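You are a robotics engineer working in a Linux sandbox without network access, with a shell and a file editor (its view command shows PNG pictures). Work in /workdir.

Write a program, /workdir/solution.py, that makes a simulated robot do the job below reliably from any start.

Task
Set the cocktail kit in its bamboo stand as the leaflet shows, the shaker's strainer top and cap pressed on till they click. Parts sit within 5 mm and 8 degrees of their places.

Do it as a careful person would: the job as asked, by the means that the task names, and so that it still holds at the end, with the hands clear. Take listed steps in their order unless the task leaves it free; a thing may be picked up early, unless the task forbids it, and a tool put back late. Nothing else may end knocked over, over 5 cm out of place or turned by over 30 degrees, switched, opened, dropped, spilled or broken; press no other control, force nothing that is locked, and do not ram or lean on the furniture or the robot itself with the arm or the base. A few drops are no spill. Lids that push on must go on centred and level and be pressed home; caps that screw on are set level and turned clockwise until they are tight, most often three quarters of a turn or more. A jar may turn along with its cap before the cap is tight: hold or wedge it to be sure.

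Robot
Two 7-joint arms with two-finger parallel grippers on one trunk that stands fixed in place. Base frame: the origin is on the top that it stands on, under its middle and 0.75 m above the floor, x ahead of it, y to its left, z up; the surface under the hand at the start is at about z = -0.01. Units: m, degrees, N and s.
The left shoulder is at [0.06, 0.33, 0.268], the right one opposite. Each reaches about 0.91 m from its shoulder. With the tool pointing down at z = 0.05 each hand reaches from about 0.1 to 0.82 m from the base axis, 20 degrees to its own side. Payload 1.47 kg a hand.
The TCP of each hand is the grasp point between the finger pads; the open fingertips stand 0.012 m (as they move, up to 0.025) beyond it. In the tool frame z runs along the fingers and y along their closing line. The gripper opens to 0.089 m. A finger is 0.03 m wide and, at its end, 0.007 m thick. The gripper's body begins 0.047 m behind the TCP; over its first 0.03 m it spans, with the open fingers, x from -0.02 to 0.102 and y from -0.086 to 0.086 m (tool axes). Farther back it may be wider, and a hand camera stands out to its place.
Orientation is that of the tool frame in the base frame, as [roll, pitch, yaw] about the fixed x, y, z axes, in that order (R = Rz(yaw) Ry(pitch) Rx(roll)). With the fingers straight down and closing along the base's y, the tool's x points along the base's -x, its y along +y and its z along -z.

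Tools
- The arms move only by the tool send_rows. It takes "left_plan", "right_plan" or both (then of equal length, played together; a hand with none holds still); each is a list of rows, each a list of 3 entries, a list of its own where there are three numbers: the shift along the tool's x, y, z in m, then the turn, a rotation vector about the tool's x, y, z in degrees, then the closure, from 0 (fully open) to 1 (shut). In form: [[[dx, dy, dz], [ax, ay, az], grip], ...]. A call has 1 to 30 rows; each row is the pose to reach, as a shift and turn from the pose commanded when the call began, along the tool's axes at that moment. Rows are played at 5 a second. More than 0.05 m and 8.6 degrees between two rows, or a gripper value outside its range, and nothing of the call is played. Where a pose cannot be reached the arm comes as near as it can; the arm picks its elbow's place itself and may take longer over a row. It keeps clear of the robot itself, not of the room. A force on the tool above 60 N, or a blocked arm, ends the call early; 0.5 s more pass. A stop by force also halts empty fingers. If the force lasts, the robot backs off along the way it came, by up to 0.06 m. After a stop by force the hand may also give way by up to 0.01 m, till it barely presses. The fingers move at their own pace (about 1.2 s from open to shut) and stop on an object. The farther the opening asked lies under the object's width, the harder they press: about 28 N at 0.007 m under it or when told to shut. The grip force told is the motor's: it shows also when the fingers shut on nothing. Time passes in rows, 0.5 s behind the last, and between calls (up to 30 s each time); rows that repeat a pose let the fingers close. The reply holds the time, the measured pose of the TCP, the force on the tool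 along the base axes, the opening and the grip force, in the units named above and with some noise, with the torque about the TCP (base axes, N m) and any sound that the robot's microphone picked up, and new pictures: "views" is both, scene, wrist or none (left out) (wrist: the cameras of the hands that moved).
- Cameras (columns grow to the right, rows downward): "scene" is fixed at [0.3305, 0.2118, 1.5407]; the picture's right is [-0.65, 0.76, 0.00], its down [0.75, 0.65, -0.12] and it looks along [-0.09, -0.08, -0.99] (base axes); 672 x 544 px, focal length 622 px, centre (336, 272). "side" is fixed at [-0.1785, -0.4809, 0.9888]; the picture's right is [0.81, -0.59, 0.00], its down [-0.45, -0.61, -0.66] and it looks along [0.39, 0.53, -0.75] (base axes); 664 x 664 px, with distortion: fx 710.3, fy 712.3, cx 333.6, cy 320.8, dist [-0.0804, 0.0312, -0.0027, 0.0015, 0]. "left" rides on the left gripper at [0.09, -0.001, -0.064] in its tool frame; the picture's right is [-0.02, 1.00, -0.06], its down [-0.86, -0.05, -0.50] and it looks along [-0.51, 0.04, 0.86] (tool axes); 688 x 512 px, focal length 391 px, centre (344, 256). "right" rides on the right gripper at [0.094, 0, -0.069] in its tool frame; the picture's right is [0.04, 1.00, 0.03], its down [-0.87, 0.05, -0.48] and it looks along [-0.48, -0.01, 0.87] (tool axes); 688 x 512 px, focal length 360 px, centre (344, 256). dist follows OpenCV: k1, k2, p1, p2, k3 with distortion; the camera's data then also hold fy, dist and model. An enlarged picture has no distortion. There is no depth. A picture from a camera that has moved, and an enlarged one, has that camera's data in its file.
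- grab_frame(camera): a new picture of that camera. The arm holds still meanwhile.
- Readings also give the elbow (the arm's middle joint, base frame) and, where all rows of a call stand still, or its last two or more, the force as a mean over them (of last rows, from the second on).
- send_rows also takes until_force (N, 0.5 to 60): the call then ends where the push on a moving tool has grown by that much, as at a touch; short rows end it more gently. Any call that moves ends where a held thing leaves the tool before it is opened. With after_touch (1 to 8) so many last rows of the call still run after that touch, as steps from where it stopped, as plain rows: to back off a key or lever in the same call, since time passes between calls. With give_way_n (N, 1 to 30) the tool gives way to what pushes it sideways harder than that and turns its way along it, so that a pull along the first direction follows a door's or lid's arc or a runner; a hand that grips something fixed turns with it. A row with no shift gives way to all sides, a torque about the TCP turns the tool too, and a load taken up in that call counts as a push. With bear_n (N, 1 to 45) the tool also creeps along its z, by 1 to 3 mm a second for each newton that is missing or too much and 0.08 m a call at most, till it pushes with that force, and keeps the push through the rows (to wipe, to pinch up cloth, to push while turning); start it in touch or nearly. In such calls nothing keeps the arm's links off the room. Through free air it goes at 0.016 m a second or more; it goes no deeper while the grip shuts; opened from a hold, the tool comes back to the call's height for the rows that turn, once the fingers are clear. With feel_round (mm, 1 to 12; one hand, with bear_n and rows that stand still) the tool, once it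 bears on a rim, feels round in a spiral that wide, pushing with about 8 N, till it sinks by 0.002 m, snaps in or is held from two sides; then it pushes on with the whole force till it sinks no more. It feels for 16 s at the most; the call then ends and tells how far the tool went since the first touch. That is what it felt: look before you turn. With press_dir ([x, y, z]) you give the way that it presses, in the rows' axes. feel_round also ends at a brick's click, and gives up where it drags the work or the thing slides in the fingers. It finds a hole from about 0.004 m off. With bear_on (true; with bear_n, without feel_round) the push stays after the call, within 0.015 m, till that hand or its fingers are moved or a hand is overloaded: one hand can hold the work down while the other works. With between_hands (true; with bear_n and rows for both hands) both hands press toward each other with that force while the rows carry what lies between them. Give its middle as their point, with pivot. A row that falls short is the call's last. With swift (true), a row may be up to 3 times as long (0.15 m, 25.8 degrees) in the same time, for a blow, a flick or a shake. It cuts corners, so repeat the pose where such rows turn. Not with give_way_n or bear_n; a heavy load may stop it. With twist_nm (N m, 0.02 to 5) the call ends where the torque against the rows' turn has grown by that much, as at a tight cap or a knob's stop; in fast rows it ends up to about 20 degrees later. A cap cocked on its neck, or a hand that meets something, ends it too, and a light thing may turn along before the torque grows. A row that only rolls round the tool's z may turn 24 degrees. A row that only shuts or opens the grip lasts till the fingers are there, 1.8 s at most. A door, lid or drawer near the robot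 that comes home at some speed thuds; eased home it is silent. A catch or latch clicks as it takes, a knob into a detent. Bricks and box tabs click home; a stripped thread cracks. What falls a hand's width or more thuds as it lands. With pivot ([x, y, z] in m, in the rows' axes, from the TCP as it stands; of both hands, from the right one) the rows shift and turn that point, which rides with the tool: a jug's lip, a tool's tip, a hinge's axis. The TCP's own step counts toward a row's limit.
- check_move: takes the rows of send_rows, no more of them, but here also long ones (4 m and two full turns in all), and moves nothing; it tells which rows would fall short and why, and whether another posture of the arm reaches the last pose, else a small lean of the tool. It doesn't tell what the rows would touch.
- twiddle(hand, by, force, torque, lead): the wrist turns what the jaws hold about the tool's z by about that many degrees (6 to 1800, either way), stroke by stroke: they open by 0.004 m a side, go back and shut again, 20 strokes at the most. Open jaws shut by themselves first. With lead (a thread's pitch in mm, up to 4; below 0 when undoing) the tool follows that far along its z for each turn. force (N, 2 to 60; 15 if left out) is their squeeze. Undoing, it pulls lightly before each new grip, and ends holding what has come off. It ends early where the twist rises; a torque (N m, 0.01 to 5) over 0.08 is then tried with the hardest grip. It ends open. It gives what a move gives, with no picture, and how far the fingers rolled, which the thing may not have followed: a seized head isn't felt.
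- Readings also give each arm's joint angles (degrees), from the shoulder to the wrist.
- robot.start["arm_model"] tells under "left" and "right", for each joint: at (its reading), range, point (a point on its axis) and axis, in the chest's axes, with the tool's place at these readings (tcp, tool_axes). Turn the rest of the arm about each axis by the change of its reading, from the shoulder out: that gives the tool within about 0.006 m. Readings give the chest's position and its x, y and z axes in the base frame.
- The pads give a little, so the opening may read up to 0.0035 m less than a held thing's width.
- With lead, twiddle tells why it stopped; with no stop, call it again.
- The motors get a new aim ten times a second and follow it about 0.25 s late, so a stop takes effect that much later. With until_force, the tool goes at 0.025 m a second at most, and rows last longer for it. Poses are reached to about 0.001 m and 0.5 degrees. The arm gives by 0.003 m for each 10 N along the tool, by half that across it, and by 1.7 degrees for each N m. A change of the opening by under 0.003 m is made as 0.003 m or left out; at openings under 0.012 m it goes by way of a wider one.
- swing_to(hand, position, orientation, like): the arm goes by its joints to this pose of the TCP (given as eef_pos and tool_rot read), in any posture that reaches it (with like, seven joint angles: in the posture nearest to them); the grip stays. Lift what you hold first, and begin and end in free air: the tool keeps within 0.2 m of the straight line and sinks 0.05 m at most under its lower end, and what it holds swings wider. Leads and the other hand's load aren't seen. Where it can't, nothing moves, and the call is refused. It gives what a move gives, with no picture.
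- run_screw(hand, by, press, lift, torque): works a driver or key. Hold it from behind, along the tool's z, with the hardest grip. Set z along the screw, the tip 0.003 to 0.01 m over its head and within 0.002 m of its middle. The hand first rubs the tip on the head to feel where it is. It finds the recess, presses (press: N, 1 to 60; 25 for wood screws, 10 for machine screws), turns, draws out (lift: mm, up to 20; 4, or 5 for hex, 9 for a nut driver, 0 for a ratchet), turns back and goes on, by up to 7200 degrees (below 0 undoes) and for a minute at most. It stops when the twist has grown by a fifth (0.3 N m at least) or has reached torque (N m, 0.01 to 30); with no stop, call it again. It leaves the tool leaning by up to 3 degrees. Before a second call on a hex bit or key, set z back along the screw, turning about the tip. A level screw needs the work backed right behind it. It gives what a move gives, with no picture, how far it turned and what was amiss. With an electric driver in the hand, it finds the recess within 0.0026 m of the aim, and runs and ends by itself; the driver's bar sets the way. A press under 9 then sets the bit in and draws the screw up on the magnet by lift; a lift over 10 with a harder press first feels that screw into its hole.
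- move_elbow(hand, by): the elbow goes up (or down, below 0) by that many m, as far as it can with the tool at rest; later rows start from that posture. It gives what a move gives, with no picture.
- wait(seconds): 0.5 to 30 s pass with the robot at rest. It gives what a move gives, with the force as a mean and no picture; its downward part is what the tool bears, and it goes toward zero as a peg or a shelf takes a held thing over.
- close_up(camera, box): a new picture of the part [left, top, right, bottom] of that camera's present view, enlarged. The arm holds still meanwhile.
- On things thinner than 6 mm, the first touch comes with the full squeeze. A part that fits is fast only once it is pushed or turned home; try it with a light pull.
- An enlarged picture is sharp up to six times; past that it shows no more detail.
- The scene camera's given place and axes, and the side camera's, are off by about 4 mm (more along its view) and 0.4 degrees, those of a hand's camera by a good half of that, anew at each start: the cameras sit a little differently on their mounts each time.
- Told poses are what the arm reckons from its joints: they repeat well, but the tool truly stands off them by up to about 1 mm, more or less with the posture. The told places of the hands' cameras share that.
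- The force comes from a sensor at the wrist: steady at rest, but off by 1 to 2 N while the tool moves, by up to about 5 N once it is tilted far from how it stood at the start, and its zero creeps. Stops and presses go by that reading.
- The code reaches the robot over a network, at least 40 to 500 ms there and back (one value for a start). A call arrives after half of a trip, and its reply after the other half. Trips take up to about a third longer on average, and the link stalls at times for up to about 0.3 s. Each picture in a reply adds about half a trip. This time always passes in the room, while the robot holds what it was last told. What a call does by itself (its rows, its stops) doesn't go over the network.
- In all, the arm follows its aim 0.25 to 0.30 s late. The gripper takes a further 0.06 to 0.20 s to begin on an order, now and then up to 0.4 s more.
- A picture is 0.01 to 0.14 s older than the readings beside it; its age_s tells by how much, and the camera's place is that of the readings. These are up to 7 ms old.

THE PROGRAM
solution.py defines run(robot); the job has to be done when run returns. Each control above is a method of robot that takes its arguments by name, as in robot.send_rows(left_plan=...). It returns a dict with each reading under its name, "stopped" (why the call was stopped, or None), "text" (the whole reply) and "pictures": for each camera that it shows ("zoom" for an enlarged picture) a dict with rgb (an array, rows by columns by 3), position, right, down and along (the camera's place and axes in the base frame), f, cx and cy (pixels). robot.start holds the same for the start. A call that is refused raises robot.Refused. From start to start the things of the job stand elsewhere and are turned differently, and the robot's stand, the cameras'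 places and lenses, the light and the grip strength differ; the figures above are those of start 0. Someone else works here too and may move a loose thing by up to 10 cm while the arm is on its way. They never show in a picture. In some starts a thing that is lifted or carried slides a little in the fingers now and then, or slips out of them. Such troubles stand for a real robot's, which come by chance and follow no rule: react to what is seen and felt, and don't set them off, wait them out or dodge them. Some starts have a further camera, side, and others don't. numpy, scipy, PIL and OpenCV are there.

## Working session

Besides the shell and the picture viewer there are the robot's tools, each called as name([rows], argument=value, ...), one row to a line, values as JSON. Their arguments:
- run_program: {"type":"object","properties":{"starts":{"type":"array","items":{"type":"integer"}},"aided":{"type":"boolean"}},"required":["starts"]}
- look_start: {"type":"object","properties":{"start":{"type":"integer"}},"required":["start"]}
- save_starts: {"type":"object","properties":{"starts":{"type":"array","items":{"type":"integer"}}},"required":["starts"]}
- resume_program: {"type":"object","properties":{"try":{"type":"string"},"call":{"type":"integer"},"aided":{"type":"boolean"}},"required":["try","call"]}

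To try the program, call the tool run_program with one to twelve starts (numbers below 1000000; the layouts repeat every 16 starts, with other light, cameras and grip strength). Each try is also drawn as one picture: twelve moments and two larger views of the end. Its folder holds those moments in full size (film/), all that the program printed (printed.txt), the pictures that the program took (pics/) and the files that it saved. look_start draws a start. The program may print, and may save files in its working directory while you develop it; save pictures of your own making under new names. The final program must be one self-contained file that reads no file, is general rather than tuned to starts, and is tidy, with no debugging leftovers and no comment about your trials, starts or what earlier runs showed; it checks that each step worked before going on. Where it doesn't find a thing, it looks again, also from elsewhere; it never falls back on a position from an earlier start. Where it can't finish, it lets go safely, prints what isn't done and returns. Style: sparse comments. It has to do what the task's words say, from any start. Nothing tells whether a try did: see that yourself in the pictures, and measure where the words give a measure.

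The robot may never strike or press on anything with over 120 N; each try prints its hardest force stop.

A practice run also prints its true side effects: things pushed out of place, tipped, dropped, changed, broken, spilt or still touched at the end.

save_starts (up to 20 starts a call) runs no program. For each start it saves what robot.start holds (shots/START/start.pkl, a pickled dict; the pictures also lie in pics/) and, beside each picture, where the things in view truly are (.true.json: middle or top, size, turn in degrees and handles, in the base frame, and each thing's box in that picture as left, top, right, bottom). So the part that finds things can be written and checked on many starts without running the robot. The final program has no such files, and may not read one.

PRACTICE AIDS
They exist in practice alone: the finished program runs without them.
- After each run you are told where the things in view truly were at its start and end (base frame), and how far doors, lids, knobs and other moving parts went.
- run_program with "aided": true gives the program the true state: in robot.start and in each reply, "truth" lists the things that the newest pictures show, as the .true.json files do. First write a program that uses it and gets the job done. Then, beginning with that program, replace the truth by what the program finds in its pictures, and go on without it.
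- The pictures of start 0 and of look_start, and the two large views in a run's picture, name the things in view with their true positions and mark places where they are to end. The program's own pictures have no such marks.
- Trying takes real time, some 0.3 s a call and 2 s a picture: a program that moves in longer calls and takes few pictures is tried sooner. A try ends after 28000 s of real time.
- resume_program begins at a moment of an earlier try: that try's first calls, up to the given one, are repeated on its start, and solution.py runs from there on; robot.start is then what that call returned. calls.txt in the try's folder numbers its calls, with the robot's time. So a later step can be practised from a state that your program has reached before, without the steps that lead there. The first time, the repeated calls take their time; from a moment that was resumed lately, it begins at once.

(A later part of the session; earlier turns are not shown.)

```bash
cd /workdir && ./py /tmp/e3.py; cat src/a_base.py src/b_kin.py src/c_body.py
```

```text
"""Sets a cocktail kit in its bamboo stand with a two-armed robot."""
import functools
import itertools
import math
import re

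import cv2
import numpy as np
from scipy import ndimage
from scipy.optimize import least_squares
from scipy.spatial.transform import Rotation

DEG = math.pi / 180
EX, EY, EZ = np.eye(3)
HANDS = ("left", "right")


class Failed(Exception):
    """A step did not work out."""


class Refusal(Failed):
    """The robot refused a call."""


class Blocked(Failed):
    """An arm found no way."""


class Shifted(Failed):
    """The stand is not where it was."""


# ---------------------------------------------------------------- geometry

def vec(*values):
    return np.array(values, float)


def unit(v):
    v = np.asarray(v, float)
    return v / np.maximum(np.linalg.norm(v, axis=-1, keepdims=True), 1e-12)


def norm(v):
    return float(np.linalg.norm(v))


def wrap(angle):
    return (angle + math.pi) % (2 * math.pi) - math.pi


def turn(rotvec):
    return cv2.Rodrigues(np.array(rotvec, float))[0]


def turn_of(matrix):
    return Rotation.from_matrix(matrix).as_rotvec()


def pose(position=(0, 0, 0), rotation=np.eye(3)):
    result = np.eye(4)
    result[:3, :3] = rotation
    result[:3, 3] = position
    return result


def frame(position, z, x):
    """The pose with this z axis whose x axis is as near to x as it can be."""
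    z = unit(z)
    y = unit(np.cross(z, x))
    return pose(position, np.column_stack([np.cross(y, z), y, z]))


def upright(position, yaw=0.0):
    return pose(position, turn(EZ * yaw))


def inverse(T):
    return pose(-T[:3, :3].T @ T[:3, 3], T[:3, :3].T)


def shifted(T, offset):
    return pose(T[:3, 3] + offset, T[:3, :3])


def apply(T, points):
    return np.asarray(points, float) @ T[:3, :3].T + T[:3, 3]


def heading(angle):
    return vec(math.cos(angle), math.sin(angle), 0)


def azimuth(v):
    return math.atan2(v[1], v[0])


def between(a, b):
    return math.acos(np.clip(unit(a) @ unit(b), -1, 1))


def gap(A, B):
    """Distance and angle between two poses."""
    return norm(A[:3, 3] - B[:3, 3]), norm(turn_of(A[:3, :3].T @ B[:3, :3]))


def line(A, B, step, step_angle):
    """Poses from A (left out) to B."""
    distance, angle = gap(A, B)
    count = max(1, math.ceil(max(distance / step, angle / step_angle)))
    rotvec = turn_of(A[:3, :3].T @ B[:3, :3])
    return [pose(A[:3, 3] + t * (B[:3, 3] - A[:3, 3]), A[:3, :3] @ turn(rotvec * t))
            for t in np.arange(1, count + 1) / count]


def other(hand):
    return HANDS[hand == HANDS[0]]


# -------------------------------------------------------------- kinematics

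class Chain:
    """One arm's kinematics, for many postures at once."""

    def __init__(self, start, hand):
        model = start["arm_model"][hand]
        chest = pose(start["chest position"], np.array(start["chest axes"]).T)
        self.at = np.radians(model["at"])
        self.low, self.high = np.radians(model["range"]).T
        self.points = apply(chest, model["point"])
        self.axes = unit(np.array(model["axis"]) @ chest[:3, :3].T)
        self.tool = read_pose(start, hand)
        self.skew = np.array([np.cross(np.eye(3), axis) for axis in self.axes])
        self.skew2 = self.skew @ self.skew

    def links(self, q):
        """How each link has moved since the model's posture: (n, 7, 4, 4)."""
        angle = (np.atleast_2d(q) - self.at)[:, :, None, None]
        moves = np.zeros(angle.shape[:2] + (4, 4))
        rotation = np.eye(3) + np.sin(angle) * self.skew + (1 - np.cos(angle)) * self.skew2
        moves[..., :3, :3] = rotation
        moves[..., :3, 3] = self.points - (rotation @ self.points[:, :, None])[..., 0]
        moves[..., 3, 3] = 1
        for j in range(1, 7):
            moves[:, j] = moves[:, j - 1] @ moves[:, j]
        return moves

    def forward(self, q):
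        return self.links(q)[:, 6] @ self.tool

    def jacobian(self, q):
        moves = self.links(q)
        tool = moves[:, 6] @ self.tool
        axes = (moves[..., :3, :3] @ self.axes[:, :, None])[..., 0]
        points = (moves[..., :3, :3] @ self.points[:, :, None])[..., 0] + moves[..., :3, 3]
        columns = np.concatenate([np.cross(axes, tool[:, None, :3, 3] - points), 0.3 * axes], 2)
        return tool, columns.transpose(0, 2, 1)

    def solve(self, goals, seeds, rounds=30, margin=2 * DEG):
        """Postures near the seeds that reach the goals, and which of them do."""
        q = np.array(np.atleast_2d(seeds), float)
        goals = np.broadcast_to(goals, (len(q), 4, 4))
        done = np.zeros(len(q), bool)
        live = np.arange(len(q))
        for _ in range(rounds):
            tool, jacobian = self.jacobian(q[live])
            rest = goals[live, :3, :3] @ tool[:, :3, :3].transpose(0, 2, 1)
            sine = 0.5 * (rest[:, [2, 0, 1], [1, 2, 0]] - rest[:, [1, 2, 0], [2, 0, 1]])
            angle = np.arctan2(np.linalg.norm(sine, axis=1), 0.5 * (np.trace(rest, axis1=1, axis2=2) - 1))
            error = np.hstack([goals[live, :3, 3] - tool[:, :3, 3], 0.3 * unit(sine) * angle[:, None]])
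            size = np.linalg.norm(error, axis=1)
            busy = size > 2e-4
            done[live[~busy]] = True
            live, jacobian, error, size = live[busy], jacobian[busy], error[busy], size[busy]
            if not len(live):
                break
            across = jacobian.transpose(0, 2, 1)
            damping = (2e-5 + 0.03 * size ** 2)[:, None, None] * np.eye(6)
            step = (across @ np.linalg.solve(jacobian @ across + damping, error[..., None]))[..., 0]
            step /= np.maximum(1, np.abs(step).max(1, keepdims=True) / 0.6)
            q[live] = np.clip(q[live] + step, self.low + margin, self.high - margin)
        return q, done


def read_pose(reply, hand):
    rotation = Rotation.from_euler("xyz", reply[hand + "_tool_rot"], degrees=True)
    return pose(reply[hand + "_eef_pos"], rotation.as_matrix())


# -------------------------------------------------------- collision shapes

def beads(a, b, radius, spacing=1.0):
    """Balls (x, y, z, radius) that fill a capsule."""
    count = math.ceil(norm(np.subtract(b, a)) / (radius * spacing)) + 1
    return np.column_stack([np.linspace(a, b, count), np.full(count, radius)])


# Link, ends and radius of the right arm's capsules, with all joints at zero.
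LIMBS = (
    (0, (0, 0, 0.04), (0, 0, 0.268), 0.05),
    (1, (0, 0.03, 0.268), (0, 0.068, 0.268), 0.055),
    (1, (0, 0.068, 0.31), (0, 0.062, 0.38), 0.054),
    (1, (0, 0.025, 0.41), (0, 0, 0.45), 0.054),
    (2, (0, 0, 0.49), (0.0525, 0, 0.561), 0.052),
    (3, (0.0525, -0.058, 0.561), (-0.005, -0.055, 0.655), 0.052),
    (3, (-0.025, -0.01, 0.675), (-0.025, 0, 0.76), 0.048),
    (4, (-0.025, -0.03, 0.79), (-0.025, -0.055, 0.85), 0.037),
    (4, (-0.025, -0.05, 0.9), (-0.025, -0.05, 0.9), 0.043),
    (5, (-0.025, 0, 0.9036), (-0.101, 0, 0.88), 0.05),
    (5, (-0.101, 0, 0.92), (-0.101, 0, 0.99), 0.042),
)
MAST = np.vstack([
    beads((0, 0, 0.1), (-0.15, 0, 0.7), 0.03),
    beads((0, 0, 0.015), (0, 0, 0.045), 0.052),
    beads((-0.08, 0, 0.095), (0.04, 0, 0.095), 0.032),
    beads((-0.12, -0.03, 0.8), (-0.12, 0.03, 0.8), 0.075),
])
PALM = np.vstack([
    beads((0.005, -0.022, -0.069), (0.005, 0.022, -0.069), 0.028),
    beads((0.003, -0.02, -0.098), (0.003, 0.02, -0.098), 0.034),
    beads((0, -0.012, -0.13), (0, 0.012, -0.13), 0.039),
    beads((-0.042, 0, -0.108), (-0.042, 0, -0.088), 0.02),
    beads((0.045, 0, -0.112), (0.075, 0, -0.089), 0.012),
])
OPEN = 0.0888
NO_BALLS = np.zeros((0, 4))


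def fingertip(width):
    """How far the fingertips stand beyond the TCP at this opening."""
    return math.sqrt(0.055 ** 2 - (width / 2 - 0.0089) ** 2) - 0.030


def fingers(width):
    y, z = width / 2, fingertip(width)
    finger = np.vstack([
        beads((-0.0115, y + 0.0037, z - 0.004), (0.0115, y + 0.0037, z - 0.004), 0.004, 2),
        beads((-0.0105, y + 0.005, z - 0.013), (0.0105, y + 0.005, z - 0.013), 0.0053, 2),
        beads((-0.0095, y + 0.006, z - 0.023), (0.0095, y + 0.006, z - 0.023), 0.0062, 2),
        beads((-0.008, y + 0.0075, z - 0.034), (0.008, y + 0.0075, z - 0.034), 0.008, 2),
        [(0, y + 0.014, z - 0.046, 0.014), (0, y + 0.027, z - 0.06, 0.014),
         (0, y / 2 + 0.045, z / 2 - 0.078, 0.015)],
    ])
    return np.vstack([finger, finger * (1, -1, 1, 1)])


def place_balls(T, balls):
    """The balls moved by one pose or by a stack of poses."""
    centres = balls[:, :3] @ np.swapaxes(T[..., :3, :3], -1, -2) + T[..., None, :3, 3]
    return np.concatenate([centres, np.broadcast_to(balls[:, 3:], centres.shape[:-1] + (1,))], -1)


def ball_gap(a, b):
    """Least distance between two sets of balls, for each posture."""
    square = ((a[..., :3] ** 2).sum(-1)[..., :, None] + (b[..., :3] ** 2).sum(-1)[..., None, :]
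              - 2 * a[..., :3] @ np.swapaxes(b[..., :3], -1, -2))
    return (np.sqrt(np.maximum(square, 0)) - a[..., :, None, 3] - b[..., None, :, 3]).min((-1, -2))


def box(low, high):
    return pose((np.add(low, high)) / 2), np.subtract(high, low) / 2, 0.0


def drum(radius, bottom, top):
    return pose((0, 0, (bottom + top) / 2)), vec(0, 0, (top - bottom) / 2), radius


def place_solids(T, solids, scale=1.0):
    return [(T @ pose(P[:3, 3] * scale, P[:3, :3]), half * scale, radius * scale)
            for P, half, radius in solids]


class Room:
    """The table top with boxes and cylinders on it."""

    def __init__(self, floor, solids):
        self.floor = floor
        self.solids = [(inverse(P), half, radius) for P, half, radius in solids]

    def solid_distance(self, points, reach=0.13):
        flat = points.reshape(-1, 3)
        least = np.full(len(flat), reach)
        for back, half, radius in self.solids:
            out = np.abs(flat @ back[:3, :3].T + back[:3, 3]) - half
            near = np.flatnonzero((out[:, 0] < reach + radius) & (out[:, 1] < reach + radius) & (out[:, 2] < reach))
            out = out[near]
            side = np.hypot(*np.maximum(out[:, :2], 0).T) + np.minimum(out[:, :2].max(1), 0) - radius
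            distance = (np.hypot(np.maximum(side, 0), np.maximum(out[:, 2], 0))
                        + np.minimum(np.maximum(side, out[:, 2]), 0))
            least[near] = np.minimum(least[near], distance)
        return least.reshape(points.shape[:-1])

    def shows(self, eye, points):
        way = points[:, None] + (eye - points)[:, None] * np.geomspace(0.012, 0.95, 36)[:, None]
        return self.solid_distance(way, 0.01).min(1) > 0

    def clearance(self, balls):
        distance = np.minimum(self.solid_distance(balls[..., :3]), balls[..., 2] - self.floor)
        return (distance - balls[..., 3]).min(-1)


class Arm(Chain):
    """An arm with its shape, its camera and its present state."""

    def __init__(self, start, hand):
        super().__init__(start, hand)
        self.hand = hand
        self.base = self.points[0] * (1, 1, 0)
        self.mount = inverse(self.tool) @ camera_pose(start["pictures"][hand])
        mirror = (1, -1 if hand == "left" else 1, 1)
        zero = self.links(np.zeros(7))[0]
        groups = [(link, place_balls(inverse(zero[link]) @ pose(self.base), beads(a, b, r) * (*mirror, 1)))
                  for link, a, b, r in LIMBS]
        self.limbs = np.vstack([balls for _, balls in groups])
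        self.link_of = np.concatenate([[link] * len(balls) for link, balls in groups])
        self.column = self.limbs[self.link_of == 0]
        self.palm = np.vstack([PALM, (*apply(self.mount, (0, 0, -0.013)), 0.02)])
        self.q, self.pose, self.aim = self.at, self.tool, self.tool
        self.width = self.opening = OPEN
        self.force = np.zeros(3)
        self.load = NO_BALLS

    def hand_balls(self, widths=None):
        return np.vstack([self.palm] + [fingers(w) for w in widths or [self.width]])

    def shape(self, q, widths=None):
        """Balls of the links and of the hand, and the tool's pose, for each posture."""
        moves = self.links(q)
        own = moves[:, self.link_of]
        centres = (own[..., :3, :3] @ self.limbs[:, :3, None])[..., 0] + own[..., :3, 3]
        limbs = np.concatenate([centres, np.broadcast_to(self.limbs[:, 3:], centres.shape[:2] + (1,))], 2)
        tool = moves[:, 6] @ self.tool
        return limbs, place_balls(tool, self.hand_balls(widths)), tool

    def balls(self, q=None):
        limbs, hand, _ = self.shape(self.q if q is None else q)
        return np.concatenate([limbs, hand], 1).reshape(-1, 4)

    def bulk(self, q=None, load=None):
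        """Balls of the arm and its load, over all the postures."""
        carried = place_balls(self.forward(self.q if q is None else q), self.load if load is None else load)
        return np.vstack([self.balls(q), carried.reshape(-1, 4)])

    def gaps(self, q, room, others, widths=None, load=None):
        """Clearances for each posture: hand to room, load to room, links to room, all to the robot."""
        limbs, hand, tool = self.shape(q, widths)
        load = self.load if load is None else load
        carried = place_balls(tool, load)
        link = self.link_of
        far = np.concatenate([hand, carried], 1)
        moving = np.concatenate([limbs[:, link > 0], far], 1)
        robot = np.minimum.reduce([
            ball_gap(moving, np.vstack([MAST, others])),
            ball_gap(far, limbs[:, link < 4]),
            ball_gap(hand[:, len(self.palm) - 1:len(self.palm)], limbs[:, link == 4]),
            ball_gap(limbs[:, link > 3], limbs[:, link < 2]),
        ])
        return np.column_stack([
            room.clearance(hand), room.clearance(carried) if len(load) else np.ones(len(tool)),
            room.clearance(limbs[:, link > 0]), robot])

    def slack(self, q):
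        """How far each posture is from the nearest joint stop."""
        return np.minimum(q - self.low, self.high - q).min(-1)


# ------------------------------------------------------------------- paths

JOINT_WEIGHT = vec(1.0, 1.0, 0.8, 0.8, 0.5, 0.5, 0.3)
JOINT_SLACK = 13 * DEG
TRAVEL_GAPS = vec(0.03, 0.03, 0.035, 0.03)
WORK_GAPS = vec(0.001, -1.0, 0.018, 0.014)
RANDOM = np.random.default_rng(0)


def joint_distance(a, b):
    return np.linalg.norm((a - b) * JOINT_WEIGHT, axis=-1)


def seed_postures(arm, goals):
    """One random posture for each goal, most of them elbow-up and facing it."""
    count = len(goals)
    wrist = goals[:, :3, 3] - 0.25 * goals[:, :3, 2] - arm.base
    q = RANDOM.uniform(vec(-70, -50, -70, 50, -120, 10, -160), vec(70, 50, 70, 140, 120, 130, 160), (count, 7)) * DEG
    q[:, 0] += np.arctan2(wrist[:, 1], wrist[:, 0]) * arm.axes[0, 2]
    flipped = RANDOM.uniform(size=count) < 0.2
    q[flipped, 4:6] = wrap(q[flipped, 4:6] * (1, -1) + (math.pi, 0))
    return np.clip(q, arm.low + JOINT_SLACK, arm.high - JOINT_SLACK)


def follow(arm, tracks, room, others, widths=None, load=None, tries=6, start=None, entry=TRAVEL_GAPS):
    """Postures that carry the tool along tracks of equally many poses.

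    Gives (cost, track number, postures), the best first.
    """
    tracks = np.asarray(tracks)
    if start is None:
        index = np.repeat(np.arange(len(tracks)), tries)
        seeds = seed_postures(arm, tracks[index, 0])
        seeds[::tries] = arm.q
        q, ok = arm.solve(tracks[index, 0], seeds, 40, JOINT_SLACK + 8 * DEG)
    else:
        index = np.arange(len(tracks))
        q, ok = arm.solve(tracks[:, 0], np.tile(start, (len(tracks), 1)))
    slack = JOINT_SLACK if start is None else JOINT_SLACK / 2
    index, path = index[ok], q[ok, None]
    for k in range(1, tracks.shape[1]):
        if not len(index):
            return []
        q, ok = arm.solve(tracks[index, k], path[:, -1], 10)
        ok &= (arm.slack(q) > slack) & (np.abs(q - path[:, -1]).max(1) < 28 * DEG)
        index, path = index[ok], np.concatenate([path, q[:, None]], 1)[ok]
    cost = np.zeros(len(index))
    for k in reversed(range(tracks.shape[1])):
        if not len(index):
            return []
        q = path[:, k]
        gaps = np.vstack([arm.gaps(q[i:i + 64], room, others, widths, load) for i in range(0, len(q), 64)])
        agility = np.linalg.svd(arm.jacobian(q)[1], compute_uv=False)[:, -1]
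        strain = (np.maximum(0.05 - gaps[:, 2:], 0).sum(1) * 50 + np.maximum(0.034 - gaps[:, 3], 0) * 250
                  + np.maximum(0.1 - agility, 0) * 30 + np.maximum(30 * DEG - arm.slack(q), 0) * 3
                  + np.maximum(np.abs(q[:, 1]) - 65 * DEG, 0) + 1.2 * (q[:, 5] < 0))
        ok = (gaps > (entry if k == 0 and start is None else WORK_GAPS)).all(1) & (agility > 0.03)
        index, path, cost = index[ok], path[ok], np.maximum(cost, strain)[ok]
    cost += 0.35 * joint_distance(path[:, 0], arm.q)
    return [(cost[i], index[i], path[i]) for i in np.argsort(cost)]


def find_path(arm, goal, room, others, detour=False):
    """Postures to swing through on the way to the goal, or None."""
    ends = np.array([arm.q, goal])
    at_ends = np.minimum(arm.gaps(ends, room, others) - 0.004, TRAVEL_GAPS)

    def clear(q):
        ease = 0.06 * joint_distance(q[:, None], ends)[:, :, None]
        need = np.minimum((at_ends + ease).min(1), TRAVEL_GAPS)
        return (arm.gaps(q, room, others) > need).all(1)

    def advance(a, b):
        steps = np.linspace(a, b, math.ceil(joint_distance(a, b) / 0.05) + 2)[1:]
        reached = a
        for i in range(0, len(steps), 10):
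            ok = clear(steps[i:i + 10])
            if not ok.all():
                return steps[i + ok.argmin() - 2] if i + ok.argmin() > 1 else a
            reached = steps[i:i + 10][-1]
        return reached

    def joined(a, b):
        return np.allclose(advance(a, b), b)

    def branch(tree, i):
        return [] if i is None else branch(tree, tree[i][1]) + [tree[i][0]]

    def grow(tree, target):
        i = int(joint_distance(np.array([q for q, _ in tree]), target).argmin())
        tree.append((advance(tree[i][0], target), i))
        return tree[-1][0]

    if not detour and joined(*ends):
        return [goal]
    low, high = arm.low + JOINT_SLACK, arm.high - JOINT_SLACK
    share = RANDOM.uniform(0, 1, (300, 1))
    spread = RANDOM.normal(size=(300, 7)) * RANDOM.uniform(0.1, 0.7, (300, 1))
    vias = np.clip(ends[0] + share * (ends[1] - ends[0]) + spread, low, high)
    vias = vias[clear(vias)]
    lengths = joint_distance(vias[:, None], ends).sum(1) + detour * RANDOM.uniform(0, 5, len(vias))
    for via in vias[np.argsort(lengths)][:80]:
        if joined(ends[0], via) and joined(goal, via):
            return [via, goal]
    trees = [[(ends[0], None)], [(ends[1], None)]]
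    for k in range(700):
        target = np.clip(ends[RANDOM.integers(2)] + RANDOM.normal(size=7) * RANDOM.uniform(0.2, 1.4), low, high)
        tip = grow(trees[k % 2], target)
        if np.allclose(grow(trees[1 - k % 2], tip), tip):
            nodes = branch(trees[0], -1) + branch(trees[1], -1)[::-1]
            path, i = [], 0
            while i < len(nodes) - 1:
                i = next(j for j in range(len(nodes) - 1, i, -1) if j == i + 1 or joined(nodes[i], nodes[j]))
                path.append(nodes[i])
            return path
    return None


def short_swings(arm, a, b):
    """Splits a swing till the tool keeps near the straight line in each piece."""
    way = arm.forward(np.linspace(a, b, 13))[:, :3, 3]
    bulge = np.linalg.norm(way - np.linspace(way[0], way[-1], 13), axis=1).max()
    if bulge < 0.13 and way[:, 2].min() > min(way[0, 2], way[-1, 2]) - 0.03 and np.abs(b - a).max() < 170 * DEG:
        return [b]
    middle = (a + b) / 2
    return short_swings(arm, a, middle) + short_swings(arm, middle, b)
```

```bash
cd /workdir && cat src/d_view.py src/e_shapes.py src/f_fit.py
```

```text
# ---------------------------------------------------------------- pictures

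def camera_pose(picture):
    u, _, vt = np.linalg.svd(np.column_stack([picture["right"], picture["down"], picture["along"]]))
    return pose(picture["position"], u @ vt)


class View:
    """A picture without lens distortion, with its camera."""

    def __init__(self, camera, picture, fix=np.eye(4), screens=NO_BALLS):
        self.camera = camera
        self.told = camera_pose(picture)
        self.pose = self.told @ fix
        self.f, self.centre = float(picture["f"]), vec(picture["cx"], picture["cy"]) - 0.5
        self.rgb = np.ascontiguousarray(picture["rgb"], np.uint8)
        if picture.get("dist") is not None:
            wanted = np.array([[self.f, 0, self.centre[0]], [0, self.f, self.centre[1]], [0, 0, 1]])
            lens = wanted.copy()
            lens[1, 1] = picture.get("fy", self.f)
            self.rgb = cv2.undistort(self.rgb, lens, np.array(picture["dist"], float), None, wanted)
        self.size = vec(*self.rgb.shape[1::-1])
        self.screens = screens

    @property
    def eye(self):
        return self.pose[:3, 3]

    def project(self, points, camera=None):
        camera = self.pose if camera is None else camera
        local = (np.asarray(points) - camera[:3, 3]) @ camera[:3, :3]
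        return self.centre + self.f * local[..., :2] / np.maximum(local[..., 2:], 1e-4)

    def rays(self, pixels):
        flat = (np.asarray(pixels, float) - self.centre) / self.f
        return unit(flat @ self.pose[:3, :2].T + self.pose[:3, 2])

    def on_level(self, pixels, z):
        rays = self.rays(pixels)
        return self.eye + rays * (z - self.eye[2]) / np.minimum(rays[..., 2:], -1e-3)

    def inside(self, pixels, border=2):
        return ((pixels >= border) & (pixels <= self.size - 1 - border)).all(-1)

    def pixel_size(self, point):
        return max((point - self.eye) @ self.pose[:3, 2], 0.02) / self.f

    def shows(self, points):
        return self.inside(self.project(points), 3) & ~screened(self.eye, points, self.screens)

    def slopes(self, blur):
        """Colour gradients in x and y, in units of the picture's grain."""
        cache = self.__dict__.setdefault("cache", {})
        if blur not in cache:
            tones = np.sqrt(self.rgb.astype(np.float32) + 8) @ OPPONENT.T
            tones = np.dstack([cv2.GaussianBlur(tones[..., k], (0, 0), blur * (1.4 if k else 1)) for k in range(3)])
            gx, gy = (cv2.Scharr(tones, cv2.CV_32F, dx, 1 - dx) / 32 for dx in (1, 0))
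            grain = np.percentile(np.hypot(gx, gy)[::3, ::3], 40, axis=(0, 1)) + 0.012 / blur
            cache[blur] = gx / grain.astype(np.float32), gy / grain.astype(np.float32)
        return cache[blur]

    def free(self):
        """A mask of the pixels in which the robot does not hide the table."""
        pixels = np.dstack(np.meshgrid(*(np.arange(2, side, 4) for side in self.size)))
        shown = ~screened(self.eye, self.on_level(pixels, 0.02), self.screens)
        return cv2.resize(shown.astype(np.uint8), self.rgb.shape[1::-1])

    def edgels(self):
        """The pixels on edges, with each edge's direction and strength, the strongest last."""
        gx, gy = self.slopes(0.7)
        a, b = (cv2.GaussianBlur(m.sum(2), (0, 0), 0.6) for m in (gx * gx - gy * gy, 2 * gx * gy))
        power = np.hypot(a, b)
        rows, columns = np.nonzero(power > 14)
        angle = np.arctan2(b[rows, columns], a[rows, columns]) / 2
        across, pixels = np.column_stack([np.cos(angle), np.sin(angle)]), np.column_stack([columns, rows])
        own, before, behind = (ndimage.map_coordinates(power, (pixels + k * across).T[::-1], order=1) for k in (0, -1, 1))
        ridge = np.flatnonzero((own > before) & (own >= behind))
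        ridge = ridge[np.argsort(own[ridge])]
        return pixels[ridge], across[ridge, ::-1] * (1, -1), own[ridge] / (own[ridge] + 30)


OPPONENT = np.array([(0.58, 0.58, 0.58), (0.7, 0, -0.7), (0.41, -0.82, 0.41)], np.float32)


def screened(eye, points, balls):
    """Which points the balls hide from the eye."""
    centres = balls[:, :3] - eye
    apart = np.linalg.norm(centres, axis=1) > balls[:, 3] + 0.012
    centres, radii = centres[apart], balls[apart, 3] + 1.5 * MM
    offsets = points - eye
    depth = unit(offsets) @ centres.T
    before = (depth > 0) & (depth < np.linalg.norm(offsets, axis=-1)[..., None] + radii)
    return (before & ((centres ** 2).sum(1) - depth ** 2 < radii ** 2)).any(-1)


def sample(image, pixels):
    pixels = np.asarray(pixels, np.float32)
    return cv2.remap(image, pixels[..., 0], pixels[..., 1], cv2.INTER_LINEAR, borderMode=cv2.BORDER_CONSTANT)


# ------------------------------------------------------------------ shapes
# Sizes are in mm, for a kit of scale 1. A part's origin is the middle of its
# foot, with z up and its face toward -y as it sits in the stand.

MM = 1e-3


def circle(radius, x=0.0, y=0.0, count=40):
    angle = np.arange(count) * 2 * math.pi / count
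    return np.column_stack([x + radius * np.cos(angle), y + radius * np.sin(angle)])


def oblong(x, y, width, height):
    return vec(x, y) + np.array([(-1, -1), (1, -1), (1, 1), (-1, 1)]) * (width / 2, height / 2)


def along_outline(corners, spacing, closed=True):
    """Points on a polygon and the tangents there."""
    corners = np.array(corners, float)
    points, tangents = [], []
    for a, b in zip(corners if closed else corners[:-1], np.roll(corners, -1, 0)):
        count = max(1, round(norm(b - a) / spacing))
        points += [a + (b - a) * (k + 0.5) / count for k in range(count)]
        tangents += [unit(b - a)] * count
    return np.array(points) * MM, np.array(tangents)


class Lathe:
    """The visible edges of a turned shape: its silhouette and its sharp rings."""

    def __init__(self, profile, rings, spacing=4):
        self.radii, self.heights = (np.array(profile, float) * MM).T
        self.samples, self.slopes = along_outline(profile, spacing, closed=False)
        runs = unit(np.diff([(0, profile[0][1])] + profile + [(0, profile[-1][1])], axis=0))
        bends = {ring: (runs[k], runs[k + 1]) for k, ring in enumerate(profile)}
        bends.update({ring: (vec(1, 0), vec(-1, 0)) for ring in rings})
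        points, faces = [], []
        for (radius, z), sides in bends.items():
            out = np.pad(circle(1, count=max(12, round(7 * radius / spacing))), ((0, 0), (0, 1)))
            points.append((out * radius + EZ * z) * MM)
            faces.append([out * dz - EZ * dr for dr, dz in sides])
        self.rings, self.faces = np.vstack(points), np.concatenate(faces, 1)

    def edges(self, eye):
        (r, z), (dr, dz) = self.samples.T, self.slopes.T
        cosine = (r + dr * (eye[2] - z) / np.maximum(dz, 1e-6)) / max(math.hypot(*eye[:2]), 1e-6)
        seen = np.flatnonzero(np.abs(cosine) < 1)
        seen = np.tile(seen[::2] if math.hypot(*eye[:2]) < 0.35 * abs(eye[2]) else seen, 2)
        angle = azimuth(eye) + np.arccos(cosine[seen]) * np.repeat((1, -1), len(seen) // 2)
        out = np.column_stack([np.cos(angle), np.sin(angle), 0 * angle])
        outline = out * r[seen, None] + EZ * z[seen, None]
        normals = out * dz[seen, None] - EZ * dr[seen, None]
        rings = self.rings[(self.faces * (eye - self.rings)).sum(2).prod(0) <= 0]
        points = np.vstack([outline, rings])
        tangents = unit(np.vstack([np.cross(normals, eye - outline), np.cross(EZ, rings)]))
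        way = points[:, None] + unit(eye - points)[:, None] * np.geomspace(1.5 * MM, 0.12, 14)[:, None]
        wall = np.interp(way[..., 2], self.heights, self.radii, 0, 0)
        shown = (np.hypot(way[..., 0], way[..., 1]) > wall - 0.15 * MM).all(1)
        return points[shown], tangents[shown]


class Plate:
    """The visible edges of a flat shape; outlines run counter-clockwise round the material."""

    def __init__(self, outlines, faces, axes=np.eye(3), spacing=5, closed=True, origin=(0, 0, 0)):
        pieces = [along_outline(outline, spacing, closed) for outline in outlines]
        self.points, self.tangents = (np.vstack(each) @ axes[:2] for each in zip(*pieces))
        self.points += np.array(origin) * MM
        self.normal, self.faces = axes[2], np.array(faces) * MM

    def edges(self, eye):
        far, near = self.faces[[0, -1]] if eye @ self.normal > self.faces.mean() else self.faces[[-1, 0]]
        facing = (np.cross(self.tangents, self.normal) * unit(eye - self.points)).sum(1)
        wall = facing * abs(far - near) > 0.5 * MM
        return (np.vstack([self.points + near * self.normal, self.points[wall] + far * self.normal]),
                np.vstack([self.tangents, self.tangents[wall]]))


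class Stretched:
    """A piece under a linear map."""

    def __init__(self, piece, matrix, origin):
        self.piece, self.matrix, self.origin = piece, matrix, vec(*origin) * MM

    def edges(self, eye):
        points, tangents = self.piece.edges(np.linalg.solve(self.matrix, eye - self.origin))
        return points @ self.matrix.T + self.origin, unit(tangents @ self.matrix.T)


class Shape:
    """A thing's edges for the cameras and its solids for the planner.

    stances are the ways it can rest, the usual one first: its tilt in degrees and the height of its origin.
    """

    def __init__(self, name, pieces, solids, stances=((0, 0),), roughness=0.14):
        self.name, self.pieces, self.stances, self.roughness = name, pieces, stances, roughness * MM
        self.solids = place_solids(np.eye(4), solids, MM)
        signs = np.array(list(itertools.product((-1, 1), repeat=3)))
        self.corners = np.vstack([apply(P, signs * (half + (r, r, 0))) for P, half, r in self.solids])
        self.middle = (self.corners.min(0) + self.corners.max(0)) / 2
        self.turned = all(isinstance(piece, Lathe) for piece in pieces)
        self.length = self.corners[:, 2].max()

    def edges(self, eye):
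        return [np.vstack(each) for each in zip(*(piece.edges(eye) for piece in self.pieces))]

    def resting(self, floor, scale):
        return [Thing(self, pose(EZ * (floor + height * MM * scale), turn(EX * tilt * DEG)), scale)
                for tilt, height in self.stances]


FACE_ON = np.array([EX, EZ, -EY])
STAND_TOP = 48 * MM

STAND = Shape("stand", [
    Plate([oblong(0, 0, 280, 112)], [48], spacing=8),
    Plate([circle(26.3, -95, 0), circle(17.8, -22, -25.5, 32), circle(13.25, -22, 30, 28), circle(4.2, 30, 30, 16),
           oblong(95, 30, 16.5, 3.7), oblong(72, -28, 39.5, 3.5)], [48], spacing=3),
], [box((-140, -56, 0), (140, 56, 48))])

TIN = Shape("shaker tin", [
    Lathe([(22.5, 0), (23.5, 1), (29.6, 105)], [(23.5, 1), (29.6, 105), (28.6, 105)]),
], [drum(26.5, 0, 52), drum(29.6, 52, 105)], [(0, 0), (-86.6, 23.5), (180, 105)])

TOP = Shape("strainer top", [
    Lathe([(31.5, 0), (31, 10), (29.7, 17), (27.3, 23), (23.3, 29), (16.3, 34.5), (16, 51), (15.5, 52)],
          [(31.5, 0), (16.3, 34.5), (15.5, 52)], 3),
], [drum(32, 0, 20), drum(28, 20, 29), drum(22, 29, 35), drum(16.3, 35, 52)], [(0, 0), (-112, 34), (180, 52)])

CAP = Shape("shaker cap", [
    Lathe([(18.15, 0), (18.15, 3.5), (17.6, 4.5), (17.6, 22.7), (16.4, 24)], [(18.15, 0), (16.4, 24)], 3),
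], [drum(19, 0, 24)], [(0, 0), (-90, 19), (180, 24)])

JIGGER = Shape("jigger", [
    Lathe([(16.9, 0), (7.8, 35), (7.8, 40), (20.9, 88)], [(16.9, 0), (20.9, 88), (19.9, 88)], 3),
], [drum(17, 0, 18), drum(14, 18, 62), drum(17.5, 62, 75), drum(21, 75, 88)], [(0, 0), (-87.4, 17), (180, 88)])

MUDDLER = Shape("muddler", [
    Lathe([(10.3, 0), (12.3, 2), (12.3, 39.5), (9.5, 42.7), (9.5, 156), (14.3, 170), (14.3, 177), (11.3, 180)],
          [(12.3, 2), (9.5, 42.7), (11.3, 180)]),
], [drum(12.3, 0, 42), drum(9.5, 42, 158), drum(14.3, 158, 180)], [(-90, 23.5), (-89.3, 12.3)])

SPOON = Shape("bar spoon", [
    Lathe([(2.5, 0), (3.45, 1), (3.45, 42), (2.55, 50), (2.55, 151), (1.8, 174)], [(3.2, 0.5)]),
    Stretched(Lathe([(1, 0), (4, 0.5), (7, 1.6), (9.5, 3.2), (11.4, 5)], [(11.4, 5)], 2),
              FACE_ON.T * (1, 1.68, 1), (0, 4.4, 193)),
], [drum(3.5, 0, 50), drum(2.6, 50, 173), box((-11.4, -1, 173), (11.4, 4.5, 212))],
    [(-90, 16.6), (-90, 3.5), (90, 16.6), (90, 3.5)], roughness=0.35)

STRAINER = Shape("cocktail strainer", [
    Plate([[(-7.5, 92), (-7.5, 4), (-5, 0), (5, 0), (7.5, 4), (7.5, 92)]
           + [(34 * math.sin(a), 124 - 34 * math.cos(a)) for a in np.linspace(0.36, 2 * math.pi - 0.36, 40)]],
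          [-1.25, 1.25], FACE_ON, 4),
    Plate([oblong(x, 124, 3.6, 36 - abs(x) * 2 / 3)[::-1] for x in (-18, -9, 0, 9, 18)], [-1.25, 1.25], FACE_ON, 9),
], [box((-7.5, -1.25, 0), (7.5, 1.25, 92)), (pose((0, -5, 124), FACE_ON.T), vec(0, 0, 6.5), 34.5)],
    [(-90, 15.3), (-90, 1.3), (85, 13), (84, 1.3)], roughness=0.2)

OPENER = Shape("bottle opener", [
    Plate([[(-15, 0), (15, 0), (19, 5), (19, 165), (15, 170), (-15, 170), (-19, 165), (-19, 5)],
           circle(10.6, 0, 24, 20)[::-1], oblong(0, 148, 26, 18)[::-1]], [-1.25, 1.25], FACE_ON, 4),
], [box((-19, -1.25, 0), (19, 1.25, 170))], [(-90, 15.3), (-90, 1.3)])

REST = Shape("tool rest", [
    Plate([oblong(0, y, 250, 8) for y in (-40, 40)], [14], spacing=8),
], [box((-125, -45, 0), (125, 45, 4))]
    + [box((-125, y - 4.5, 0), (125, y + 4.5, 14.5)) for y in (-40, 40)]
    + [box((x - 2, y - 4, 0), (x + 2, y + 4, 23)) for x in (-120, -94, -60, -47) for y in (-40, 40)])

CRADLE = 107 * MM

TABLE = Shape("table", [Plate([oblong(0, 0, 1300, 800)], [0], spacing=30)], [box((-650, -400, -30), (650, 400, 0))])

# A wall may stand past either end of the table, and another bench along either side.
SURROUNDINGS = [box((x, -2000, 0), (x + 1000, 2000, 2000)) for x in (-1860, 860)] + [
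    box((-900, y, 0), (900, y + 1000, 300)) for y in (-1520, 520)]

BOARD = pose((0, -96.5, 0), turn(EX * 60 * DEG))
LEAFLET = Shape("leaflet", [
    Plate([oblong(0, 155.5, 422, 303), oblong(127, 51, 138, 54)], [0], BOARD[:3, :3].T, 12, origin=BOARD[:3, 3]),
    Plate([[(-202, v), (202, v)] for v in (100, 188, 276)] + [[(u, 100), (u, 276)] for u in (-101, 0, 101)],
          [0], BOARD[:3, :3].T, 25, closed=False, origin=BOARD[:3, 3]),
], [(BOARD @ pose((0, 154, -2)), vec(211, 154, 4), 0.0), box((-211, -97, 0), (211, 97, 8)),
    box((-130, -20, 0), (130, 80, 120)), box((-130, 15, 0), (130, 55, 200))])


class Thing:
    """A shape at a pose, at a scale."""

    def __init__(self, shape, T, scale):
        self.shape, self.pose, self.scale = shape, T, scale

    def at(self, T):
        return Thing(self.shape, T, self.scale)

    def point(self, local):
        return apply(self.pose, np.asarray(local) * self.scale)

    @property
    def middle(self):
        return self.point(self.shape.middle)

    @property
    def is_round(self):
        """Whether it looks alike from all sides as it stands."""
        return self.shape.turned and abs(self.pose[2, 2]) > 0.9

    @property
    def radius(self):
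        return np.linalg.norm((self.corners() - self.middle)[:, :2], axis=1).max()

    def corners(self, margin=0.0):
        corners = self.point(self.shape.corners)
        return (corners[:, None] + margin * np.vstack([np.eye(3), -np.eye(3)])).reshape(-1, 3)

    def solids(self):
        return place_solids(self.pose, self.shape.solids, self.scale)

    def edges(self, eye):
        points, tangents = self.shape.edges(apply(inverse(self.pose), eye) / self.scale)
        return self.point(points), tangents @ self.pose[:3, :3].T


# ----------------------------------------------------------- edge fitting

PEAKS = 5


class Edges:
    """The picture's edges next to a thing's outline; offsets are in metres at the thing."""

    def __init__(self, thing, view, reach, room, doubt):
        points, tangents = thing.edges(view.eye)
        shown = view.shows(points)
        if room is not None and shown.any():
            shown &= room.shows(view.eye, points)
        self.share = shown.mean()
        points, tangents = points[shown], tangents[shown]
        self.points = points
        if len(points) < 8:
            self.share = 0.0
            return
        R = view.pose[:3, :3]
        pixels = view.project(points)
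        run = unit(view.project(points + tangents * 1e-4) - pixels)
        across = run[:, ::-1] * (1, -1)
        flat = (pixels - view.centre) / view.f
        self.normals = np.column_stack([across, -(across * flat).sum(1)]) @ R.T
        size = (points - view.eye) @ R[:, 2] / view.f
        self.pixel = float(np.median(size))
        self.noise = np.hypot(0.45 * size, max(doubt, thing.shape.roughness))
        blur = 0.7 if self.pixel > 0.55 * MM else 1.0 if self.pixel > 0.22 * MM else 1.5
        step = 0.7 * blur
        count = min(math.ceil(reach / self.pixel / step) + 4, 150)
        offsets = np.arange(-count, count + 1) * step
        grid = pixels[:, None] + across[:, None] * offsets[:, None]
        stretch = np.clip(0.55 * MM / self.pixel, 0.8, 3.0)
        gx, gy = (sum(sample(g, grid + run[:, None] * k * stretch) for k in range(-2, 3)) / 5
                  for g in view.slopes(blur))
        power, side = (((gx * d[:, None, :1] + gy * d[:, None, 1:]) ** 2).sum(2) for d in (across, run))
        height = np.sqrt(power)
        left, mid, right = height[:, :-2], height[:, 1:-1], height[:, 2:]
        sharp = np.maximum(power - 3 * side, 0)[:, 1:-1]
        rival = ndimage.maximum_filter1d(height, 11, axis=1)[:, 1:-1]
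        strength = sharp ** 1.5 / (sharp ** 1.5 + 30) * ((mid > left) & (mid >= right))
        strength *= np.minimum(1, 2 * mid / (rival + 1e-6)) ** 2
        best = np.argsort(-strength * (1 - 0.2 * np.abs(offsets[1:-1]) / offsets[-1]), axis=1)[:, :PEAKS]
        left, mid, right, self.strength = (np.take_along_axis(a, best, 1) for a in (left, mid, right, strength))
        shift = np.clip(0.5 * (right - left) / np.maximum(2 * mid - left - right, 1e-6), -0.5, 0.5)
        self.offsets = (offsets[1:-1][best] + shift * step) * size[:, None]


def freedom(shift=(), twist=(), scale=0.0):
    """Columns of (shift, turn, growth): the ways a fit may go, each one standard deviation long."""
    columns = [(*v, 0, 0, 0, 0) for v in shift] + [(0, 0, 0, *w, 0) for w in twist]
    return np.array(columns + ([(0,) * 6 + (scale,)] if scale else []), float).T


def on_table(shift, yaw=0.0, lift=0.0, lean=0.0, scale=0.0):
    return freedom([v for v in (EX * shift, EY * shift, EZ * lift) if v.any()],
                   [w for w in (EZ * yaw, EX * lean, EY * lean) if w.any()], scale)


def moved(thing, change, pivot):
    rotation, growth = turn(change[3:6]), math.exp(change[6])
    position = pivot + change[:3] + growth * rotation @ (thing.pose[:3, 3] - pivot)
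    return Thing(thing.shape, pose(position, rotation @ thing.pose[:3, :3]), thing.scale * growth)


class Fit:
    """A thing moved onto the edges that the views show.

    scores tells for each view that shows it what share of the outline lies on an edge.
    """

    def __init__(self, guess, views, ways, pivot=None, starts=24, room=None, doubt=0.0):
        self.thing, self.scores, self.score, self.share, self.bonus = guess, {}, 0.0, 0.0, 0.0
        self.pivot = guess.middle if pivot is None else pivot
        self.information = np.zeros((7, 7))
        self.steps = np.zeros(ways.shape[1])
        arms = guess.corners() - self.pivot
        swing = ways[:3].T + np.cross(ways[3:6].T, arms[:, None]) + ways[6][:, None] * arms[:, None]
        spread = np.linalg.norm(swing, axis=2).max()
        for reach, width, count in ((2.6 * spread, spread / 2, starts), (spread / 2, spread / 8, 1), (0, 0, 1)):
            found = [(view, Edges(self.thing, view, reach + MM + 2 * doubt, room, doubt)) for view in views if view is not None]
            found = [(view, edges) for view, edges in found if edges.share > 0.12]
            if not found:
                self.scores, self.score = {}, 0.0
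                return
            self.climb(found, ways, width, count)
            self.thing = moved(guess, ways @ self.steps, self.pivot)

    def climb(self, found, ways, width, count):
        points, normals, offsets, strength, noise = (
            np.concatenate([getattr(edges, name) for _, edges in found])
            for name in ("points", "normals", "offsets", "strength", "noise"))
        arms = points - self.pivot - (ways @ self.steps)[:3]
        slope = np.column_stack([normals, np.cross(arms, normals), (arms * normals).sum(1)])
        jacobian = slope @ ways
        size = jacobian.shape[1]
        products = (jacobian[:, :, None] * jacobian[:, None]).reshape(len(points), -1)
        offsets = offsets + (jacobian @ self.steps)[:, None]

        def match(steps, sigma):
            miss = (offsets - (steps @ jacobian.T)[..., None]) / sigma[:, None]
            likeness = strength / (1 + 0.2 * miss * miss) ** 2
            nearest = likeness.argmax(2)
            return likeness.max(2), offsets[np.arange(len(points)), nearest]

        def merit(steps, sigma):
            return match(steps, sigma)[0].mean(1) - 0.002 * (steps ** 2).sum(1)

        steps = self.steps[None]
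        if count > 1:
            trials = RANDOM.normal(size=(10 * count, size))
            steps = np.vstack([steps, trials[np.argsort(-merit(trials, np.hypot(noise, 0.6 * width)))[:count - 1]]])
        for k in range(11 if width else 4):
            sigma = np.hypot(noise, width * 0.7 ** k)
            likeness, targets = match(steps, sigma)
            weights = 0.15 * likeness / sigma ** 2
            normal = (weights @ products).reshape(-1, size, size) + np.eye(size)
            steps = np.linalg.solve(normal, ((weights * targets) @ jacobian)[..., None])[..., 0]
        best = merit(steps, sigma).argmax()
        self.steps = steps[best]
        self.information = slope.T @ (slope * weights[best][:, None])
        likeness = match(self.steps[None], 1.6 * noise)[0][0]
        parts = np.split(likeness, np.cumsum([len(edges.points) for _, edges in found])[:-1])
        self.scores = {view: float(part.mean()) for (view, _), part in zip(found, parts)}
        self.score = float(likeness.mean())
        self.share = max(edges.share for _, edges in found)


def best_fit(fits):
    return max(fits, key=lambda fit: fit.score + fit.bonus, default=None)


def calibrate(stand, views):
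    """The stand's true pose and scale and each camera's mounting error, from views of the stand; or None."""
    sightings = []
    for view in views:
        wide = 1 if view.camera in HANDS else 2.5
        fit = Fit(stand, [view], on_table(wide * 0.004, 1.5 * DEG, wide * 0.006, 0.5 * DEG))
        fit = Fit(fit.thing, [view], on_table(0.002, 0.5 * DEG, 0.004, 0.7 * DEG), starts=1)
        if fit.score > 0.55 and fit.share > 0.4:
            spread = np.linalg.inv(fit.information[:6, :6] + np.eye(6))
            if view.camera in HANDS:
                sway = np.vstack([np.cross(np.eye(3), fit.pivot - view.eye).T, np.eye(3)]) * 0.05 * DEG
                spread += sway @ sway.T + np.diag([0.3 * MM] * 3 + [0] * 3) ** 2
            sightings.append((view, fit.thing, np.linalg.inv(np.linalg.cholesky(spread))))
    cameras = sorted({view.camera for view, _, _ in sightings})
    sigmas = [0.02, 0.02, 0.02, 0.1, 0.1]
    for camera in cameras:
        sigmas += [0.002] * 3 + [0.2 * DEG] * 3 if camera in HANDS else [0.004, 0.004, 0.007] + [0.35 * DEG] * 3

    def unpack(steps):
        x = steps * sigmas
        T = upright(stand.pose[:3, 3] + x[:3], azimuth(stand.pose[:3, 0]) + x[3])
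        return (Thing(STAND, T, stand.scale * (1 + x[4])),
                {camera: pose(e[:3], turn(e[3:])) for camera, e in zip(cameras, x[5:].reshape(-1, 6))})

    def misses(steps):
        true, fixes = unpack(steps)
        result = [steps]
        for view, seen, whiten in sightings:
            relative = inverse(view.told @ fixes[view.camera]) @ true.pose
            relative[:3, 3] *= seen.scale / true.scale
            due = seen.at(view.pose @ relative)
            result.append(whiten @ (*(due.middle - seen.middle), *turn_of(due.pose[:3, :3] @ seen.pose[:3, :3].T)))
        return np.concatenate(result)

    if len(sightings) < 2:
        return None
    solution = least_squares(misses, np.zeros(len(sigmas)), loss="soft_l1", f_scale=2.0)
    note("calibration", len(sightings), "of", len(views), "rms", np.sqrt((solution.fun ** 2).mean()))  #DEV
    return unpack(solution.x)
```

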